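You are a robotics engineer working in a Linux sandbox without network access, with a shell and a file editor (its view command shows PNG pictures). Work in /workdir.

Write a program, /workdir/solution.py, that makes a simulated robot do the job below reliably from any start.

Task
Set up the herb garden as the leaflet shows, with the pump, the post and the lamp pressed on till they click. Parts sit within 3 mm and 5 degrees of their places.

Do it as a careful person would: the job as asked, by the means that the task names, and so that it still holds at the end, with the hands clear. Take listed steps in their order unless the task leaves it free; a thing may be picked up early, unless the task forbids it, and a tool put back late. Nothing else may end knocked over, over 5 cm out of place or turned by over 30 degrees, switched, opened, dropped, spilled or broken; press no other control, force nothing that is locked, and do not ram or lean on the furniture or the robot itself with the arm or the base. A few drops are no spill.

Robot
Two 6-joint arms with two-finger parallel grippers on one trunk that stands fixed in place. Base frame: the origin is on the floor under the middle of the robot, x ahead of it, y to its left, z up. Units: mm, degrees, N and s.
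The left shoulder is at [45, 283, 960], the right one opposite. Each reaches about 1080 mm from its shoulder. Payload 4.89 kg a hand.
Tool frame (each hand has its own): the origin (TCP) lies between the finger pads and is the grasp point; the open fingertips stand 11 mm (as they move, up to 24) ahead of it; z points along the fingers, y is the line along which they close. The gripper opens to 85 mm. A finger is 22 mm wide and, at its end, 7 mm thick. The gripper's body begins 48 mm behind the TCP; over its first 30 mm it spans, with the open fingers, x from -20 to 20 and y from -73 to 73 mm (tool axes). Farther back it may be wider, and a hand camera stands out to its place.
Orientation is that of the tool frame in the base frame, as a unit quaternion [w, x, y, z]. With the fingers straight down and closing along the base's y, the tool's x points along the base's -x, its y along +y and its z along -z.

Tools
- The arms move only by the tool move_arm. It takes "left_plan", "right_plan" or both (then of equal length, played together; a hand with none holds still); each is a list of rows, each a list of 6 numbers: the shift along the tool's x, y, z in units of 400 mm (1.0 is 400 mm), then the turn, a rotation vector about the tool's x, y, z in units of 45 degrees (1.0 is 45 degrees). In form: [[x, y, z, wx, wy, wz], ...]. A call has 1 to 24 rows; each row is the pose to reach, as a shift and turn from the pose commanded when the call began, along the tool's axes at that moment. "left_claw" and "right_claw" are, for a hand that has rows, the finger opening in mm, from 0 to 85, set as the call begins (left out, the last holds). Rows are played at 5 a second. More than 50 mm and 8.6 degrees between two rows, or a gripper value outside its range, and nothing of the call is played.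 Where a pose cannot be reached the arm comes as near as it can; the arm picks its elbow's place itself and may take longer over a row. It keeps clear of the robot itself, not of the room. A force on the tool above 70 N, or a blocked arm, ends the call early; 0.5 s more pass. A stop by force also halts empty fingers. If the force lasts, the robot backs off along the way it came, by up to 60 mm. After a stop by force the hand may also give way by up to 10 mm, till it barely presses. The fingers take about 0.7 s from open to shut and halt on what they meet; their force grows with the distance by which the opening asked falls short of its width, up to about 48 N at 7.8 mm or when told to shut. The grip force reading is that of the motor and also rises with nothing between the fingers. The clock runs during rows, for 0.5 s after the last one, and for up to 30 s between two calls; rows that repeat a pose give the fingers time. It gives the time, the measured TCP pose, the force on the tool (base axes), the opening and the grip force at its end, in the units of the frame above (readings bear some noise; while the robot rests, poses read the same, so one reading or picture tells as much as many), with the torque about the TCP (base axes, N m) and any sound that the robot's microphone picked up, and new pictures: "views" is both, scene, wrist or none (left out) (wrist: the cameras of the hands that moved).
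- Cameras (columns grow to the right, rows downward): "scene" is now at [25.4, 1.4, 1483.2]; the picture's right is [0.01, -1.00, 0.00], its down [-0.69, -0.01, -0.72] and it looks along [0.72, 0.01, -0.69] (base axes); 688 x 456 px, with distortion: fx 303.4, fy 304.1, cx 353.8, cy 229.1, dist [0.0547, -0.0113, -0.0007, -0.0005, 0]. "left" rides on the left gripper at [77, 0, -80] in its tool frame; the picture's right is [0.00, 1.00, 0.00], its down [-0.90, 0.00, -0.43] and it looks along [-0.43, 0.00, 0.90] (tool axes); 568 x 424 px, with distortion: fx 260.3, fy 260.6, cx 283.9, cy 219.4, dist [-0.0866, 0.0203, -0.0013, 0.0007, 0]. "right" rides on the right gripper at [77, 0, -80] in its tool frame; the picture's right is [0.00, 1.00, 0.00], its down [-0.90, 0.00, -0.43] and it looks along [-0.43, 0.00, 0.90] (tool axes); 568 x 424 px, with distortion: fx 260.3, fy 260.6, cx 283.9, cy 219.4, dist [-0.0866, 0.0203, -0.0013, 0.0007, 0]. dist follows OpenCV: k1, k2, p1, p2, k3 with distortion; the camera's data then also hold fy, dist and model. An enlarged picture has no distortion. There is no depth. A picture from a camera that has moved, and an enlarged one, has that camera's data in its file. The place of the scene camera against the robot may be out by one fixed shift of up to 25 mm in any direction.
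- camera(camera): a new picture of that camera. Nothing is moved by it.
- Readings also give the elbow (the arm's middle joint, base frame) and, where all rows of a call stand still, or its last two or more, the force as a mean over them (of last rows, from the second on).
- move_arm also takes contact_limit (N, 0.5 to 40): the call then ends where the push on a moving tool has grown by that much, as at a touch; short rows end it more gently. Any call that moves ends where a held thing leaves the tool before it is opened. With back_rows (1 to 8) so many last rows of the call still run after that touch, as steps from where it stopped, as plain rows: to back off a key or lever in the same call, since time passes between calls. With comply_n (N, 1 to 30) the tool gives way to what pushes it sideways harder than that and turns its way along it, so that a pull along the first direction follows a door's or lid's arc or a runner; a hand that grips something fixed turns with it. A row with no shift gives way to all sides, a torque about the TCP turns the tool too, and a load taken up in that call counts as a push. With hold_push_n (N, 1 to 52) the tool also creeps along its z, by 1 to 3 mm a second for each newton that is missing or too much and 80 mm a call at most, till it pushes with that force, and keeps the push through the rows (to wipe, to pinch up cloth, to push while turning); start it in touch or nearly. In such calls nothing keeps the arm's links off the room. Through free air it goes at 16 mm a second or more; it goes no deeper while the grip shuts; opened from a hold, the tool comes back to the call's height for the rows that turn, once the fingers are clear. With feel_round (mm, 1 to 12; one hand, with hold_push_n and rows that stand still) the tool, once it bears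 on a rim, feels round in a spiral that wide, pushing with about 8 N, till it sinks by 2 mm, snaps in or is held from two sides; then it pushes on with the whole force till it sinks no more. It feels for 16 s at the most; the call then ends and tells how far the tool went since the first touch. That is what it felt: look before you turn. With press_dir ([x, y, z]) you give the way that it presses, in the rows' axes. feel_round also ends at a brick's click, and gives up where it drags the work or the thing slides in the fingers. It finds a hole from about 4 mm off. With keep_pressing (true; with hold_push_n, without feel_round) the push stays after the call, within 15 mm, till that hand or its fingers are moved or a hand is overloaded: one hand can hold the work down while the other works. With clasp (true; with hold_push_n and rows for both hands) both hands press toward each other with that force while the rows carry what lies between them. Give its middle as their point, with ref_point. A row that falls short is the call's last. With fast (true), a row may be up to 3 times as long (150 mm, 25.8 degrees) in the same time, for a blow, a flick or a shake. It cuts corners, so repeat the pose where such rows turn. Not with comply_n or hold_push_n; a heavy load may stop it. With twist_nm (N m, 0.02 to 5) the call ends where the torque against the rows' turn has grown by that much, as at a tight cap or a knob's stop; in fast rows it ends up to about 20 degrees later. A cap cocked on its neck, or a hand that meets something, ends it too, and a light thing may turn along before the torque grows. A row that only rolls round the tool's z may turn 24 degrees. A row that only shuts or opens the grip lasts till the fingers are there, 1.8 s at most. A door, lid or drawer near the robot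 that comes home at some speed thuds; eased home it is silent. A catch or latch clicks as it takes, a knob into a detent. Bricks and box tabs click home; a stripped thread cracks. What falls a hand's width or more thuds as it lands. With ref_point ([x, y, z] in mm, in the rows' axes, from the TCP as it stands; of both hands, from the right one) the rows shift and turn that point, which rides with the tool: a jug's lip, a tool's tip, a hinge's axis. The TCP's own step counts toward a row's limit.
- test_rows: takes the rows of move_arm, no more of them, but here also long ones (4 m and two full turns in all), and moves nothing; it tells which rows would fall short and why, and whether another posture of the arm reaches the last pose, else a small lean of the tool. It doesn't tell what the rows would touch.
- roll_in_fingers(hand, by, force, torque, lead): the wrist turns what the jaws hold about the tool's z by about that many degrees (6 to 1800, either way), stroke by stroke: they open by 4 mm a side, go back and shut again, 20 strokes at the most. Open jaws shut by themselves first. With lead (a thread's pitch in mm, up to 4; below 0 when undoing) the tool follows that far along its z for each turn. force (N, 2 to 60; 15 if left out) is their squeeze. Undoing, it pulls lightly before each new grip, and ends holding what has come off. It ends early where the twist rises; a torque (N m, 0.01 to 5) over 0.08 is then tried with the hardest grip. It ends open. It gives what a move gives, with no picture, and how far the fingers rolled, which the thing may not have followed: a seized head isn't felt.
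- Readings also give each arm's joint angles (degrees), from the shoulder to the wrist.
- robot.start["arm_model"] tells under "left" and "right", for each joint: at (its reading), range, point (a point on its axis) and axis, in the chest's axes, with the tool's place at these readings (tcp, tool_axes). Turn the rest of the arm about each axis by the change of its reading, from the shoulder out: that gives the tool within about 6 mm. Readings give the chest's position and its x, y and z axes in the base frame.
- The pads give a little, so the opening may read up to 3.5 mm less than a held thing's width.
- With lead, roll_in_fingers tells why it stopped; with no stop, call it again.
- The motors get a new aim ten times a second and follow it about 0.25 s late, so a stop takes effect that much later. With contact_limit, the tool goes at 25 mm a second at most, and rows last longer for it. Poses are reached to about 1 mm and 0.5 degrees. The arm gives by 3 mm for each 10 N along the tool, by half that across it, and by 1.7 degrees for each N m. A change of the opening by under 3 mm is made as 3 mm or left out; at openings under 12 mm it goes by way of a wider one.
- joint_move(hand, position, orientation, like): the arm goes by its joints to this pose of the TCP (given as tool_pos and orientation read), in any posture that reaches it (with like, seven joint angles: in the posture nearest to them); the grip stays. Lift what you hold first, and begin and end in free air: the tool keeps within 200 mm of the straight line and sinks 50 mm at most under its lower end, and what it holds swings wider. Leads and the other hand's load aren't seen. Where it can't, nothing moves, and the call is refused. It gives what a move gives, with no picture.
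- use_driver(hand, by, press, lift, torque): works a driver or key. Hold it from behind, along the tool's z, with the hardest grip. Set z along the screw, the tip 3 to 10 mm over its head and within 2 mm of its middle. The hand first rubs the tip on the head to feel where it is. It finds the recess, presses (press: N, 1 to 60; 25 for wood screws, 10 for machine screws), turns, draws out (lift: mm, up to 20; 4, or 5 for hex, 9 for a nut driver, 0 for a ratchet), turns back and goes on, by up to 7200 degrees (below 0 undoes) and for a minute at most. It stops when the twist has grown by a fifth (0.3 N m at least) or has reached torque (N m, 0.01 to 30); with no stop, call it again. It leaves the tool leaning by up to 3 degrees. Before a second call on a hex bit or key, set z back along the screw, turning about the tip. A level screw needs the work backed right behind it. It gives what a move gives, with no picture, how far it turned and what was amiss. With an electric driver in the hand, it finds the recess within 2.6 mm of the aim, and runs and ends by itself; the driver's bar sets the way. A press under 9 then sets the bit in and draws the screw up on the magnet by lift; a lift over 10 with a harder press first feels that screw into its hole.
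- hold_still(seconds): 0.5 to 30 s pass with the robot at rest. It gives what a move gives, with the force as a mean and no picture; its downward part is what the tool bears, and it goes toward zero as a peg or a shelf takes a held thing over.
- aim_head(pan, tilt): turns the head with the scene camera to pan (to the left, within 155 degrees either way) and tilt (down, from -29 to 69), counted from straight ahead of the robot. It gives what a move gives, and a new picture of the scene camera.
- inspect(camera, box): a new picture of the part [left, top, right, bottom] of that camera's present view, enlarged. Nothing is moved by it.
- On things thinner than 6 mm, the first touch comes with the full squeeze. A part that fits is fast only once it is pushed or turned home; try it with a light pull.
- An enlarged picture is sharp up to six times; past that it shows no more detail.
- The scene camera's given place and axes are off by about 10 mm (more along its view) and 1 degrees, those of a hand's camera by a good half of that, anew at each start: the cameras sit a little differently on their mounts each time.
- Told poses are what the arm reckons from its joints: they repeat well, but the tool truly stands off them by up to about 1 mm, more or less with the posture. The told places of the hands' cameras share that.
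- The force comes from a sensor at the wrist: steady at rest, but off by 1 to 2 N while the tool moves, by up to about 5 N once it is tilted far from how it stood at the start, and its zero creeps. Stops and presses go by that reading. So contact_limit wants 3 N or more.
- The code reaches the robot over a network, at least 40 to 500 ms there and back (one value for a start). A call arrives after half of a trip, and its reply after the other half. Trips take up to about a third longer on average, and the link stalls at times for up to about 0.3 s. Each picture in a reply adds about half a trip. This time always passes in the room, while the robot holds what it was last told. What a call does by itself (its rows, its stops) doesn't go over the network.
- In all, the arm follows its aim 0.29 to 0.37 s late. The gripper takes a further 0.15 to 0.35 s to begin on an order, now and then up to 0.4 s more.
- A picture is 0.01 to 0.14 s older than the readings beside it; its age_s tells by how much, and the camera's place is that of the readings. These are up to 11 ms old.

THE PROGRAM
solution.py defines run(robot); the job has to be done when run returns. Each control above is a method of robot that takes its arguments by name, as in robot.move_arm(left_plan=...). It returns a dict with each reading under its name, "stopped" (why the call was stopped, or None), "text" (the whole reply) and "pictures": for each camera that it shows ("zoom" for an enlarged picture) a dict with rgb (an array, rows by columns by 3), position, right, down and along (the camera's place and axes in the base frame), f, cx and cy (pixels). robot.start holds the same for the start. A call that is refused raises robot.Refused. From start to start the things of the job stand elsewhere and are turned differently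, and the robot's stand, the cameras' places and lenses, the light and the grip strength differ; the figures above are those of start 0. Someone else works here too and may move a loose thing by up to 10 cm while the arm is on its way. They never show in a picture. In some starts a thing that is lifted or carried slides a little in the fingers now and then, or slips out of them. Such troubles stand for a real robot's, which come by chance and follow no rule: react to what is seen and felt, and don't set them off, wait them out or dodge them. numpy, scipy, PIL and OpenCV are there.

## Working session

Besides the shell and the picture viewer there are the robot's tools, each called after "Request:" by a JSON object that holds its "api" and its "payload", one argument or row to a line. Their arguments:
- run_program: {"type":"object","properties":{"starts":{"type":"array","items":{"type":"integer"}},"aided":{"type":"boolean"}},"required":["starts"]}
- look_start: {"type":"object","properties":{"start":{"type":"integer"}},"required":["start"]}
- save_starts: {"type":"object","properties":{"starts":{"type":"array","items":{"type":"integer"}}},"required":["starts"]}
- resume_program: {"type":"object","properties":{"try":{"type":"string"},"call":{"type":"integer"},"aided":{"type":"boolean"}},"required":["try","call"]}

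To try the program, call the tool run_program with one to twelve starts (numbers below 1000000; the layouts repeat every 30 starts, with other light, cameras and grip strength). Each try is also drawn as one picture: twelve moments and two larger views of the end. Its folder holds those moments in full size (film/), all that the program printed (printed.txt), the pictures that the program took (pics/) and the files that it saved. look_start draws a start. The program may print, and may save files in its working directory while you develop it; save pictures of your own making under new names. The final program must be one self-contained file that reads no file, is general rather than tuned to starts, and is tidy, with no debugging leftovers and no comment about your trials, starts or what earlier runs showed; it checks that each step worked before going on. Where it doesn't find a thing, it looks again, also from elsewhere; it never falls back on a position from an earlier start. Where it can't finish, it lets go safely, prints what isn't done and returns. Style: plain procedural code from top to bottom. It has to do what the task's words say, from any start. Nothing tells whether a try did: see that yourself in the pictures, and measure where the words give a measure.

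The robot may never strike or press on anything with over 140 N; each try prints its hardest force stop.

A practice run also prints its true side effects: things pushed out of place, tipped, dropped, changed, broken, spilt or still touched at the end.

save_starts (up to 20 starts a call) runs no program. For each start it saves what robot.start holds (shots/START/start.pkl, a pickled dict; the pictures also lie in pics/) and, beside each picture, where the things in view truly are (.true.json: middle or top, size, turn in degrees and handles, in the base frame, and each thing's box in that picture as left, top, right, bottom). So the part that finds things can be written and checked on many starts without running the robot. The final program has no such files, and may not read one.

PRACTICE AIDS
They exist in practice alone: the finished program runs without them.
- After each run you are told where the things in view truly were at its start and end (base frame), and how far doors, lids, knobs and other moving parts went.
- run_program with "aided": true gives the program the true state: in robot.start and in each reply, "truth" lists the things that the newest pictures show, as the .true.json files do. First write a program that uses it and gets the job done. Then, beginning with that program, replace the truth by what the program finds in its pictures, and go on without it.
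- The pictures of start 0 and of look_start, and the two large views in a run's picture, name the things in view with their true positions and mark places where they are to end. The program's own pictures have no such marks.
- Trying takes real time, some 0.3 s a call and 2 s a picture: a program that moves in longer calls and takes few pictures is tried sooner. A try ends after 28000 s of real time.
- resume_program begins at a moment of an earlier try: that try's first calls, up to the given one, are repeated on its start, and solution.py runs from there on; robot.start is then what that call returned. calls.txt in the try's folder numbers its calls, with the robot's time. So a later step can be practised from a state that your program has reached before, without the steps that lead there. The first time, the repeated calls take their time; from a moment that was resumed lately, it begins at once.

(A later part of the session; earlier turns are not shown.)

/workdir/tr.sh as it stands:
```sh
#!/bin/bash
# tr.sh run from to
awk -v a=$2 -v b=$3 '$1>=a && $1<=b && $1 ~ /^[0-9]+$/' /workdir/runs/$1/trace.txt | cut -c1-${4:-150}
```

```bash
cd /workdir; export OMP_NUM_THREADS=1; ./tr.sh 026_start36 28 94 125 | cut -c1-3,9-; echo; grep -n "Trying\|fit post\|fit cap" runs/026_start40/trace.txt | head -3; ./tr.sh 026_start40 355 457 125 | cut -c1-3,9- | head -60
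```

```text
 31   =fit_loose True pump<833.4 -342.7 763.8 y-63.5 t90.0> s0.64 b0.68
 34   =fit_loose True pump<833.5 -342.6 763.7 y-34.2 t89.9> s0.58 b0.69
 36   =clasp True <857.0 -350.4 780.8 y163.5 t156.1> F[-1.3  0.8  1.4] w32.9 g58
 37  =pick True 
 37  hand_over right <712.6 122.6 743.0 y-81.8 t0.0>
 38   =fit_load 0.81 pump<15.4 0.1 25.5 y-179.0 t114.1>
 38   =meeting [<789.8 99.8 901.8 y63.0 t34.7> <-0.0 0.0 72.9 y135.0 t180.0> 28.00] 
 38     ! move_arm stopped=row 24 (right hand): the held thing left the tool [array([ 772.9,  158.4, 1037.8])] heard=thu
 39  search right pump [ 772.9  158.4 1037.8]
 39   seen_near right pump [ 772.9  158.4 1037.8]
 46    =list_parts None []
 46   =seen_near False 
 46   seen_near right pump [754.   27.2 824.8]
 52    =list_parts None [pump<780.8 -86.8 756.9 y-177.0 t88.5>]
 52   =seen_near True 
 52  =choose [right pump<780.8 -86.8 756.9 y-177.0 t88.5>] 
 52  pick right pump<780.8 -86.8 756.9 y-177.0 t88.5> <712.6 122.6 743.0 y-81.8 t0.0>
 56   =fit_loose True pump<780.4 -85.8 756.2 y-178.6 t88.9> s0.69 b0.75
 58   =fit_loose True pump<780.4 -86.1 756.6 y180.0 t89.3> s0.57 b0.59
 61  =pick False 
 61  search right pump [746.8 -88.4 757.8]
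 61   seen_near right pump [746.8 -88.4 757.8]
 67    =list_parts None [pump<780.8 -85.2 756.6 y178.3 t88.9>]
 67   =seen_near True 
 67  =choose [right pump<780.8 -85.2 756.6 y178.3 t88.9>] 
 67  pick right pump<780.8 -85.2 756.6 y178.3 t88.9> <712.6 122.6 743.0 y-81.8 t0.0>
 72   =fit_loose False pump<780.8 -85.2 756.6 y178.3 t88.9> s0.53 b0.50
 72  =pick False 
 72  search right pump [747.  -89.3 757.3]
 72   seen_near right pump [747.  -89.3 757.3]
 79    =list_parts None [pump<780.5 -85.0 756.0 y177.4 t89.0>]
 79   =seen_near True 
 79  =choose [right pump<780.5 -85.0 756.0 y177.4 t89.0>] 
 79  pick right pump<780.5 -85.0 756.0 y177.4 t89.0> <712.6 122.6 743.0 y-81.8 t0.0>
 84   =fit_loose False pump<780.5 -85.0 756.0 y177.4 t89.0> s0.58 b0.52
 84  =pick False 
 84  search right pump [746.8 -89.3 756.6]
 84   seen_near right pump [746.8 -89.3 756.6]
 90    =list_parts None [pump<780.5 -85.7 754.2 y-171.0 t88.9>]
 90   =seen_near True 
 90  =choose [right pump<780.5 -85.7 754.2 y-171.0 t88.9>] 
 90  pick right pump<780.5 -85.7 754.2 y-171.0 t88.9> <712.6 122.6 743.0 y-81.8 t0.0>

309:380  916 fit cap [103 -30]
323:394  950 fit post None
355   =line_up <887.7 70.2 866.5 y62.6 t155.8> 
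356   =lower 3.38 <887.4 70.2 869.9 y62.8 t155.7> F[-1.   0.6  0. ] w40.0 g22
357  =release <892.1 78.9 833.6 y-117.7 t0.2> <887.4 70.5 925.7 y62.9 t155.7> F[-1.1  0.9 -0.1] w50.1 g0
358  =sits <892.0 77.9 830.1 y2.2 t0.1> s0.73 [-0.3 -0.9 -0.1  0.  -0.   0. ]
358 fit dome [-42.50 -26]
358  =choose [right dome<842.2 -123.0 748.7 y-0.0 t0.1>] 
358  pick right dome<842.2 -123.0 748.7 y-0.0 t0.1> <766.8 24.0 830.1 y2.2 t0.1>
360   =fit_loose True dome<841.7 -122.7 748.2 y-0.0 t0.2> s0.59 b0.66
362   =clasp True <841.4 -122.3 779.0 y-164.9 t179.9> F[-0.4 -0.2  0.6] w37.2 g8
363  =pick True 
363  insert right dome [-42.50 -26]
365    =fit_load 0.53 dome<-0.1 0.0 30.7 y-164.9 t179.9>
365    =fit_garden True [<808.7 50.9 830.2 y2.2 t0.1> 0.95]
366   =line_up <767.1 23.3 861.0 y-147.8 t179.9> 
367   =lower -0.85 <767.7 22.9 860.1 y-147.5 t179.8> F[-0.9 -0.1  2.5] w37.2 g8
368  =release <767.9 23.0 829.4 y17.5 t0.3> <767.8 22.7 914.1 y-147.5 t179.7> F[-0.4 -0.3 -0.7] w50.1 g0
369  =sits <767.8 22.8 830.0 y2.2 t0.1> s0.60 [ 0.6 -0.6 -0.2  0.  -0.  -0. ]
369 fit dome [42.50 -26]
369  =choose [right dome<730.3 -215.2 749.1 y-0.0 t0.1>] 
369  pick right dome<730.3 -215.2 749.1 y-0.0 t0.1> <852.2 26.5 830.3 y2.2 t0.1>
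371   =fit_loose True dome<729.5 -214.3 748.9 y0.0 t0.1> s0.71 b0.70
373   =clasp True <734.5 -213.8 780.4 y179.9 t168.3> F[-0.5 -0.5  1.5] w37.6 g9
374  =pick True 
374  insert right dome [42.50 -26]
376    =fit_load 0.50 dome<-4.7 -0.0 36.8 y179.9 t168.2>
376    =fit_garden True [<808.1 51.5 829.9 y2.3 t0.1> 0.90]
377   =line_up <851.6 24.3 867.0 y92.2 t168.3> 
378   =lower 2.33 <851.7 24.6 869.3 y92.1 t168.3> F[-0.5  0.1  0.2] w38.7 g17
379  =release <851.6 27.5 832.3 y-87.8 t0.1> <851.9 24.8 924.0 y92.1 t168.3> F[-0.3 -0.1  0. ] w49.1 g0
380  =sits <850.9 28.2 829.7 y2.3 t0.1> s0.66 [-0.7  1.  -0.3 -0.  -0.   0. ]
380 fit cap [103 -30]
380  =choose [right cap<1002.5 -109.5 730.0 y-0.0 t0.1>] 
380  pick right cap<1002.5 -109.5 730.0 y-0.0 t0.1> <912.2 25.6 818.0 y2.3 t0.1>
382   =fit_loose True cap<1000.9 -109.1 729.8 y-0.0 t0.2> s0.70 b0.82
384   =clasp True <991.4 -111.7 771.0 y-165.1 t156.2> F[-0.5  0.6 -0.8] w24.8 g26
385  =pick True 
385  insert right cap [103 -30]
387    =fit_load 0.81 cap<7.5 -0.1 41.7 y-163.7 t156.1>
387    =fit_garden True [<808.0 51.5 829.5 y2.2 t0.1> 0.89]
388   =line_up <902.5 22.4 858.7 y-162.9 t156.0> 
389   =lower 8.30 <902.6 22.1 867.0 y-163.1 t156.0> F[-0.9  0.5 -2.6] w24.8 g26
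390  =release <912.2 25.2 825.9 y2.0 t0.1> <902.6 22.1 922.6 y-163.1 t156.0> F[-0.8  0.9 -1.3] w35.6 g0
393   =press None <910.5 25.3 870.5 y-163.2 t155.4> F[-2.9 -0.8 18.3] w0.0 g35
394  =tamp True <911.5 24.7 902.1 y-162.7 t156.7> F[-1.   0.4 -1.1] w0.0 g36
394 fit post None
394  =choose [right post<910.4 -230.7 736.1 y-90.0 t0.0>] 
394  pick right post<910.4 -230.7 736.1 y-90.0 t0.0> <805.3 130.7 791.9 y1.9 t0.1>
396   =fit_loose True post<910.5 -231.3 736.0 y-90.0 t0.3> s0.85 b0.82
398   =clasp True <909.4 -236.6 938.3 y90.0 t156.3> F[-1.5  0.6  0.5] w12.0 g45
399  =pick True 
399  insert right post None
402    =fit_load 0.92 post<-100.4 1.4 174.3 y180.0 t147.4>
402    =fit_garden True [<808.6 51.8 829.4 y2.4 t0.1> 0.92]
404    =fit_load 1.01 post<-100.0 1.4 174.5 y180.0 t147.4>
404    =fit_garden True [<807.8 51.5 829.4 y2.3 t0.1> 0.84]
406    =fit_load 0.99 post<-100.2 1.7 174.4 y179.7 t147.4>
406    =fit_seat False [<807.5 50.8 826.1 y2.1 t0.1> 0.12]
407   =line_up <795.1 130.9 992.7 y1.6 t147.4> 
408   =lower inf <796.1 130.9 984.8 y1.3 t147.0> F[ 1.1  0.9 -0.7] w12.0 g45
409  set_down right
```

```bash
cd /workdir; ls; wc -l src/*.py; cat src/a_base.py src/b_camera.py
```

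```text
__pycache__
build.sh
dev
dev.sh
draw.sh
mk.sh
pics
resume.sh
runs
sheet.sh
shots
solution.py
src
start0
tr.sh
v
  293 src/a_base.py
  121 src/b_camera.py
  100 src/c_fit.py
  174 src/d_things.py
  207 src/e_find.py
  123 src/f_hold.py
  217 src/g_see.py
  238 src/h_do.py
  191 src/i_run.py
 1664 total
"""Set up the herb garden in the leaflet's order: pump, deck, baskets, plugs, domes, cap, post, lamp.

Lengths are in mm and angles in degrees. A pose is a 4 x 4 matrix in the base frame.
"""
import cv2
import numpy as np
from numpy.linalg import inv, norm
from scipy import ndimage
from scipy.spatial.transform import Rotation

SIDE = {'left': 1, 'right': -1}
OTHER = {'left': 'right', 'right': 'left'}
UP = np.array([0., 0., 1.])
TABLE = 730.

NOW = {}        # the robot and its latest readings
MOUNT = {}      # hand -> pose of its camera in its tool frame
WOOD = {}       # hand -> the table's colour in its camera
THINGS = []     # what stands on the table: kind, pose, and whether it is fitted to the garden
HELD = {}       # hand -> what it holds: kind, pose in the tool frame, and the least opening while it is there


# ---------------------------------------------------------------- geometry

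def pose(point, axes=np.eye(3)):
    T = np.eye(4)
    T[:3, :3], T[:3, 3] = axes, point
    return T


def shift(x, y, z):
    return pose((x, y, z))


def turn(axis, angle):
    return pose(0, Rotation.from_euler(axis, angle, degrees=True).as_matrix())


def flat(point, yaw):
    return pose(point) @ turn('z', yaw)


def apply(T, points):
    return np.asarray(points, float) @ T[:3, :3].T + T[:3, 3]


def unit(v):
    return v / (norm(v, axis=-1, keepdims=True) + 1e-12)


def angle_between(a, b):
    return np.degrees(np.arccos(np.clip((unit(a) * unit(b)).sum(-1), -1, 1)))


def yaw_of(T):
    return np.degrees(np.arctan2(T[1, 0], T[0, 0]))


def difference(A, B):
    """Distance and angle between two poses."""
    return norm(A[:3, 3] - B[:3, 3]), np.degrees(Rotation.from_matrix(A[:3, :3].T @ B[:3, :3]).magnitude())


def grid(*axes):
    return np.stack(np.meshgrid(*axes, indexing='ij'), -1).reshape(-1, len(axes)).astype(float)


def pointing_down(yaw, lean=0):
    """Tool orientation with the fingers down; with yaw 0 a positive lean points them ahead."""
    return turn('z', yaw) @ turn('y', 180 - lean)


def solid(T, centre, half, radius=0):
    """An obstacle: a box in the frame T, grown by radius in x and y."""
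    return inv(T @ pose(centre)), np.array(half, float), radius


def gaps(points, solids):
    """Distance from each point to the nearest solid."""
    best = np.full(points.shape[:-1], 500.)
    for T, half, radius in solids:
        x, y, z = np.moveaxis(np.abs(apply(T, points)) - half, -1, 0)
        side = np.hypot(np.maximum(x, 0), np.maximum(y, 0)) + np.minimum(np.maximum(x, y), 0) - radius
        best = np.minimum(best, np.hypot(np.maximum(side, 0), np.maximum(z, 0)) + np.minimum(np.maximum(side, z), 0))
    return best


CLUTTER = solid(np.eye(4), (0, 0, TABLE), (3000, 3000, 85))     # the layer in which loose parts may stand


# ---------------------------------------------------------------- arm and gripper model

def fingertip(opening):
    """How far the fingertips stand ahead of the TCP."""
    return np.sqrt(57.5 ** 2 - (opening / 2 - 5.5) ** 2) - 33


def gripper_balls(opening):
    tip, y = fingertip(opening), opening / 2
    finger = [(x, y + dy, tip - 2, 2) for x in (-8.5, -3, 3, 8.5) for dy in (2, 5)]
    finger += [(x, y + 3.5, tip - dz, 3.5) for x in (-7.5, 7.5) for dz in (9, 17, 27)]
    finger += [(x, y + 9.5, tip - dz, 4) for x in (-4, 4) for dz in (16, 25, 34)]
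    finger += [(x, y + 14, tip - 50, 13) for x in (-5, 5)] + [(0, y / 2 + 38, tip - 70, 19), (0, 40, -72, 25)]
    balls = np.array(finger)
    body = [(0, 0, -72, 28), (0, 0, -105, 44), (0, 0, -145, 46), (80, 0, -92, 34), (55, 0, -115, 25), (-48, 0, -92, 28)]
    return np.vstack([balls, balls * [1, -1, 1, 1], body])


def arm_model(hand, points, fingers):
    """For TCP points and finger directions: wrist axis, how far the arm could stretch yet, and link centres."""
    side = SIDE[hand]
    base = np.array([60., 420. * side, 960.])
    wrist = points - 242 * fingers
    d = wrist - base
    swing = np.arctan2(d[:, 1], d[:, 0]) + side * np.arcsin(np.minimum(134 / norm(d[:, :2], axis=1), 1))
    ahead = np.c_[np.cos(swing), np.sin(swing), 0 * swing]
    across = np.cross(UP, ahead)
    axis = unit(np.cross(fingers, across))
    cuff = wrist - 100 * axis + side * 134 * across
    length = norm(cuff - base, axis=1)
    rise = np.arctan2(cuff[:, 2] - base[2], ((cuff - base) * ahead).sum(1))
    rise += np.arccos(np.clip((425 ** 2 + length ** 2 - 392 ** 2) / (850 * length), -1, 1))
    elbow = base + 425 * (np.cos(rise)[:, None] * ahead + np.sin(rise)[:, None] * UP)
    links = [wrist + 50 * fingers, wrist, wrist - 50 * axis, wrist - 100 * axis, cuff - side * 67 * across]
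    links += [cuff + k * (elbow - cuff) for k in (0, .15, .3, .5, .75, 1)]
    spare = np.minimum(805 - length, length - 250)
    spare = np.minimum(spare, 500 * (.88 - np.abs((fingers * across).sum(1))))
    return axis, spare, np.stack(links, 1)


def wrist_spin(hand, poses):
    axis = arm_model(hand, poses[:, :3, 3], poses[:, :3, 2])[0]
    return np.degrees(np.arctan2(-(axis * poses[:, :3, 1]).sum(1), -(axis * poses[:, :3, 0]).sum(1)))


def spun(hand, points, fingers, spins):
    """Tool poses from TCP points, finger directions and angles of the last joint."""
    back = -arm_model(hand, points, fingers)[0]
    angle = np.radians(spins)[:, None]
    x = np.cos(angle) * back - np.sin(angle) * np.cross(fingers, back)
    poses = np.tile(np.eye(4), (len(points), 1, 1))
    poses[:, :3] = np.stack([x, np.cross(fingers, x), fingers, points], 2)
    return poses


def reachable(hand, poses, reserve=0, spin_limit=168):
    spare = arm_model(hand, poses[:, :3, 3], poses[:, :3, 2])[1]
    return (spare >= reserve) & (np.abs(wrist_spin(hand, poses)) <= spin_limit)


def clearance(hand, poses, balls, solids):
    """Least distance of the balls (tool frame) and of the arm from the solids, for each tool pose."""
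    points = np.einsum('nij,kj->nki', poses[:, :3, :3], balls[:, :3]) + poses[:, None, :3, 3]
    links = arm_model(hand, poses[:, :3, 3], poses[:, :3, 2])[2]
    radii = np.r_[balls[:, 3], np.full(links.shape[1], 60)]
    return (gaps(np.concatenate([points, links], 1), solids) - radii).min(1)


# ---------------------------------------------------------------- motion

def act(control, **arguments):
    reply = getattr(NOW['robot'], control)(**arguments)
    NOW.update(reply)
    if reply.get('heard'):
        NOW['sounds'].append(str(reply['heard']))
    return reply


def tool(hand):
    w, x, y, z = NOW[hand + '_orientation']
    return pose(NOW[hand + '_tool_pos'], Rotation.from_quat([x, y, z, w]).as_matrix())


def opening(hand):
    return float(np.clip(NOW[hand + '_opening'], 0, 85))


def check_grip(hand, stopped=None):
    if hand in HELD and (opening(hand) < HELD[hand]['least'] or 'left the tool' in str(stopped)):
        raise RuntimeError('the %s has slipped out of the %s hand' % (HELD.pop(hand)['kind'], hand))


def play(hand, poses, grip=None, **options):
    """Move through closely spaced poses. Returns why it stopped early, or None."""
    if grip is not None:
        options[hand + '_claw'] = float(np.clip(grip, 0, 85))
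    for k in range(0, len(poses), 24):
        steps = inv(tool(hand)) @ np.array(poses[k:k + 24])
        rows = np.c_[steps[:, :3, 3] / 400, Rotation.from_matrix(steps[:, :3, :3]).as_rotvec(degrees=True) / 45]
        stopped = act('move_arm', **{hand + '_plan': rows.tolist()}, **options)['stopped']
        check_grip(hand, stopped)
        if stopped:
            return stopped
    return None


def slide(hand, goal, step=25, **options):
    """Move in a straight line."""
    start = tool(hand)
    distance, angle = difference(start, goal)
    count = int(max(distance / step, angle / 6)) + 1
    spin = Rotation.from_matrix(start[:3, :3].T @ goal[:3, :3]).as_rotvec()
    poses = [pose(start[:3, 3] + k * (goal - start)[:3, 3], start[:3, :3] @ Rotation.from_rotvec(k * spin).as_matrix())
             for k in np.arange(1, count + 1) / count]
    return play(hand, poses + [goal], **options)


def set_grip(hand, width):
    return act('move_arm', **{hand + '_plan': [[0] * 6] * 3, hand + '_claw': float(np.clip(width, 0, 85))})


def path_through(hand, stops):
    """Rows between stops (point, finger direction, wrist spin), so that the wrist never passes its end."""
    poses = []
    for first, second in zip(stops, stops[1:]):
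        if np.abs(first - second).max() < 1e-6:
            continue
        fine = first + np.linspace(0, 1, 41)[:, None] * (second - first)
        T = spun(hand, fine[:, :3], unit(fine[:, 3:6]), fine[:, 6])
        turns = np.degrees(Rotation.from_matrix(np.swapaxes(T[:-1, :3, :3], 1, 2) @ T[1:, :3, :3]).magnitude())
        effort = np.r_[0, np.cumsum(np.maximum(norm(np.diff(fine[:, :3], axis=0), axis=1) / 38, turns / 7.5))]
        share = np.interp(np.linspace(0, effort[-1], int(effort[-1]) + 2)[1:], effort, np.linspace(0, 1, 41))
        rows = first + np.r_[share, 1][:, None] * (second - first)
        poses.extend(spun(hand, rows[:, :3], unit(rows[:, 3:6]), rows[:, 6]))
    return np.array(poses)


def withdrawn(hand, stop, height, pull):
    """A stop raised to height and drawn toward the shoulder, by pull or as far as reach demands."""
    inward = unit(np.array([60, 420 * SIDE[hand], stop[2]]) - stop[:3])
    points = stop[:3] + max(height - stop[2], 0) * UP + np.arange(pull, 500, 10)[:, None] * inward
    spare = arm_model(hand, points, np.tile(stop[3:6], (len(points), 1)))[1]
    return np.r_[points[np.argmax(spare >= 0)], stop[3:]]


def detours(hand, first, last):
    """Lists of stops between two stops, the low and short ones first."""
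    yield [first, last]
    level = max(first[2], last[2])
    sideways = np.r_[unit(np.cross(UP, last[:3] - first[:3])), 0, 0, 0, 0]
    ways = [(0, 0), (0, 90), (0, -90), (120, 0), (250, 0)]
    for rise, pull, swerve in sorted([(rise, *way) for rise in (0, 30, 60, 90, 130, 180, 240, 320) for way in ways],
                                     key=lambda way: way[0] + .8 * way[1] + .6 * abs(way[2])):
        up, down = (withdrawn(hand, stop, level + rise, pull) for stop in (first, last))
        yield [first, up] + [up + k * (down - up) + swerve * sideways for k in (.25, .75) if swerve] + [down, last]
    for steps in np.random.default_rng(0).uniform((-120, -120, 20), (120, 120, 220), (150, 2, 3)):
        yield [first] + [stop + np.r_[step, 0, 0, 0, 0] for stop, step in zip((first, last), steps)] + [last]


def route(hand, goal, width):
    """A clear path to goal; with a load it keeps over the table."""
    ends = np.array([tool(hand), goal])
    first, last = np.c_[ends[:, :3, 3], ends[:, :3, 2], wrist_spin(hand, ends)]
    balls = np.vstack([gripper_balls(width), gripper_balls(opening(hand)), load_balls(hand)])
    hazards = [(solids, clearance(hand, ends, balls, solids)) for solids in (surroundings(hand), [CLUTTER])]
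    best, best_path = -np.inf, None
    for stops in detours(hand, first, last):
        path = path_through(hand, stops)
        away = path[:, None, :3, 3] - ends[:, :3, 3]
        growth = .2 * np.abs(away[..., 2]) + .4 * norm(away[..., :2], axis=2)
        margin = min((clearance(hand, path, balls, solids) - (room + growth).min(1).clip(max=25)).min() for solids, room in hazards)
        margin -= 100 * (~reachable(hand, path, -6, 175)).any()
        margin -= 4 * (hand in HELD and path[:, 0, 3].min() < min(*ends[:, 0, 3], where('corner')[0, 3] + 110) - 5)
        if margin > best:
            best, best_path = margin, path
        if best > -2:
            break
    if best < -23:
        raise RuntimeError('the %s hand finds no clear way' % hand)
    return best_path


def travel(hand, goal, grip=None):
    """Go to a pose through free air."""
    for _ in range(3):
        distance, angle = difference(tool(hand), goal)
        if distance < 12 and angle < 3:
            if distance > 1.5 or angle > .6 or grip is not None:
                slide(hand, goal, grip=grip)
            return
        if play(hand, route(hand, goal, opening(hand) if grip is None else grip), grip):
            raise RuntimeError('the %s hand was stopped on its way' % hand)
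        grip = None
    raise RuntimeError('the %s hand does not get to where it should be' % hand)


def rest_of(hand):
    return shift(490, 340 * SIDE[hand], 1090) @ pointing_down(0)


def park(hand):
    travel(hand, rest_of(hand))


# ---------------------------------------------------------------- cameras and edge fitting

DRAWN_MOUNT = shift(77, 0, -80) @ turn('y', -25.5) @ turn('z', 90)
FREE, FIXED = 50, .001
LEVELLED = (FREE, FREE, 1, .1, .1, FREE)


def camera(picture):
    return picture['tool'] @ MOUNT[picture['hand']]


def project(picture, points):
    d = apply(inv(camera(picture)), points)
    return (d[..., :2] / np.maximum(d[..., 2:], 1) * picture['f'] + picture['centre']).astype('f4')


def sample(image, pixels):
    """Image values at any array of pixel positions; NaN outside the image."""
    rows = pixels.reshape(-1, 2)
    padded = np.resize(rows, (len(rows) // 1024 + 1, 1024, 2)).astype('f4')
    values = cv2.remap(image, padded, None, cv2.INTER_LINEAR, borderValue=(np.nan,) * 4)
    return values.reshape((-1,) + image.shape[2:])[:len(rows)].reshape(pixels.shape[:-1] + image.shape[2:])


def pixels_of(rgb):
    """The parts of a picture that depend on its pixels."""
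    return {'rgb': rgb, 'soft': cv2.GaussianBlur(np.sqrt(rgb + 4), (0, 0), .8), 'maps': {}}


def prepared(hand, shot):
    return dict(pixels_of(shot['rgb'].astype('f4')), hand=hand, tool=tool(hand), f=shot['f'], centre=np.array([shot['cx'], shot['cy']]))


def coarser(picture, target, pixels):
    """The picture reduced so that a millimetre at the target spans no more than some pixels."""
    k = min(pixels * norm(camera(picture)[:3, 3] - target) / picture['f'], 1)
    rgb = cv2.resize(picture['rgb'], None, fx=k, fy=k, interpolation=cv2.INTER_AREA)
    return dict(picture, **pixels_of(rgb), f=picture['f'] * k, centre=(picture['centre'] + .5) * k - .5)


def blanked(picture, bodies):
    """The picture without the pixels that some convex bodies (arrays of points) cover."""
    cover = np.zeros(picture['rgb'].shape[:2], 'u1')
    for points in bodies:
        points = points[apply(inv(camera(picture)), points)[:, 2] > 10]
        if len(points) > 2:
            cv2.fillConvexPoly(cover, cv2.convexHull(project(picture, points).astype('i4')), 1)
    blank = np.where(cv2.dilate(cover, np.ones((5, 5))) > 0, np.nan, 1).astype('f4')[..., None]
    return dict(picture, rgb=picture['rgb'] * blank, soft=picture['soft'] * blank, maps={})


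def finger_bodies(T, width):
    tip, y = fingertip(width), width / 2
    corners = np.array([(11, y, tip - 3), (7, y, tip - 1), (11, y + 7, tip - 3), (11, y, tip - 38), (8, y + 14, tip - 21),
                        (14, y + 20, tip - 45), (18, y + 24, tip - 60), (14, y, tip - 60)])
    return [apply(T, np.vstack([corners * (1, side, 1), corners * (-1, side, 1)])) for side in (1, -1)]


def without(picture, things):
    return blanked(picture, [body for thing in things for body in bodies_of(thing['kind'], thing['pose'])])


def unhidden(picture, thing):
    """The picture without whatever stands between the camera and a round part."""
    points = bodies_of(thing['kind'], thing['pose'])[0][::4]
    rays = points[:, None] + unit(camera(picture)[:3, 3] - points)[:, None] * np.arange(2, 220, 2.5)[:, None]
    hiding = [body for other in THINGS if other is not thing and other['kind'] != 'corner'
              for box, body in zip(solids_of(other['kind'], other['pose']), bodies_of(other['kind'], other['pose']))
              if body[:, 2].max() > middle_of(thing['kind'], thing['pose'])[2] and gaps(rays, [box]).min() < 0]
    return blanked(picture, hiding)


def without_load(picture):
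    load = HELD.get(picture['hand'])
    return blanked(picture, bodies_of(load['kind'], picture['tool'] @ load['pose'])) if load else picture


def snap(hand, target, span, fingers=False):
    """An enlarged picture from a hand's camera that covers span mm around the target."""
    lens = NOW['robot'].start['pictures'][hand]
    size = np.array(lens['rgb'].shape[1::-1], float)
    d = apply(inv(tool(hand) @ MOUNT[hand]), target)
    half = size / 2 * np.clip(span / d[2] * lens['f'] / size[0], 1 / 6, 1)
    middle = np.clip(d[:2] / d[2] * lens['f'] + [lens['cx'], lens['cy']], half, size - half)
    box = [int(round(v)) for v in np.r_[middle - half, middle + half]]
    picture = prepared(hand, act('inspect', camera=hand, box=box)['pictures']['zoom'])
    return picture if fingers else blanked(picture, finger_bodies(tool(hand), opening(hand)))


def aimed(target, distance, orientation):
    """The tool pose from which the camera sees the target clear of the fingers."""
    seen = apply(DRAWN_MOUNT @ turn('x', 12), (0, 0, distance))
    return pose(target) @ orientation @ pose(-seen)


def look(hand, target, distance, span, count, earlier=()):
    """Pictures of a target from reachable, unobstructed viewpoints that differ from each other and earlier ones."""
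    leans = [np.eye(4)] + [turn('z', a) @ turn('y', b) @ turn('z', -a) for a in range(0, 360, 45) for b in (14, 28, 42)]
    poses = np.array([aimed(target, distance * k, lean @ pointing_down(yaw))
                      for k in (1, 1.3) for lean in leans for yaw in range(0, 360, 30)])
    poses = poses[reachable(hand, poses, 5, 150)]
    solids = surroundings(hand)
    poses = poses[clearance(hand, poses, np.vstack([gripper_balls(85), load_balls(hand)]), solids + [CLUTTER]) > 15]
    if not len(poses):
        return []
    eyes = (poses @ DRAWN_MOUNT)[:, :3, 3]
    sight = gaps(target + unit(eyes - target)[:, None] * np.arange(60, 200, 15)[:, None], solids).min(1)
    merit = np.minimum(sight, 25) - .05 * norm(eyes - target, axis=1) - np.maximum(angle_between(eyes - target, UP) - 28, 0)
    pictures = []
    for _ in range(count):
        novelty = np.full(len(poses), 55.)
        for other in list(earlier) + pictures:
            apart = angle_between(eyes - target, camera(other)[:3, 3] - target)
            novelty = np.minimum(novelty, apart + .2 * angle_between(poses[:, :3, 0], other['tool'][:3, 0]))
        spins = wrist_spin(hand, np.vstack([poses, [tool(hand)]]))
        effort = .03 * np.abs(spins[:-1] - spins[-1]) + .01 * norm(poses[:, :3, 3] - tool(hand)[:3, 3], axis=1)
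        travel(hand, poses[np.argmax(merit + novelty - effort)], None if hand in HELD else 85)
        pictures.append(without_load(snap(hand, target, span)))
    return pictures
```

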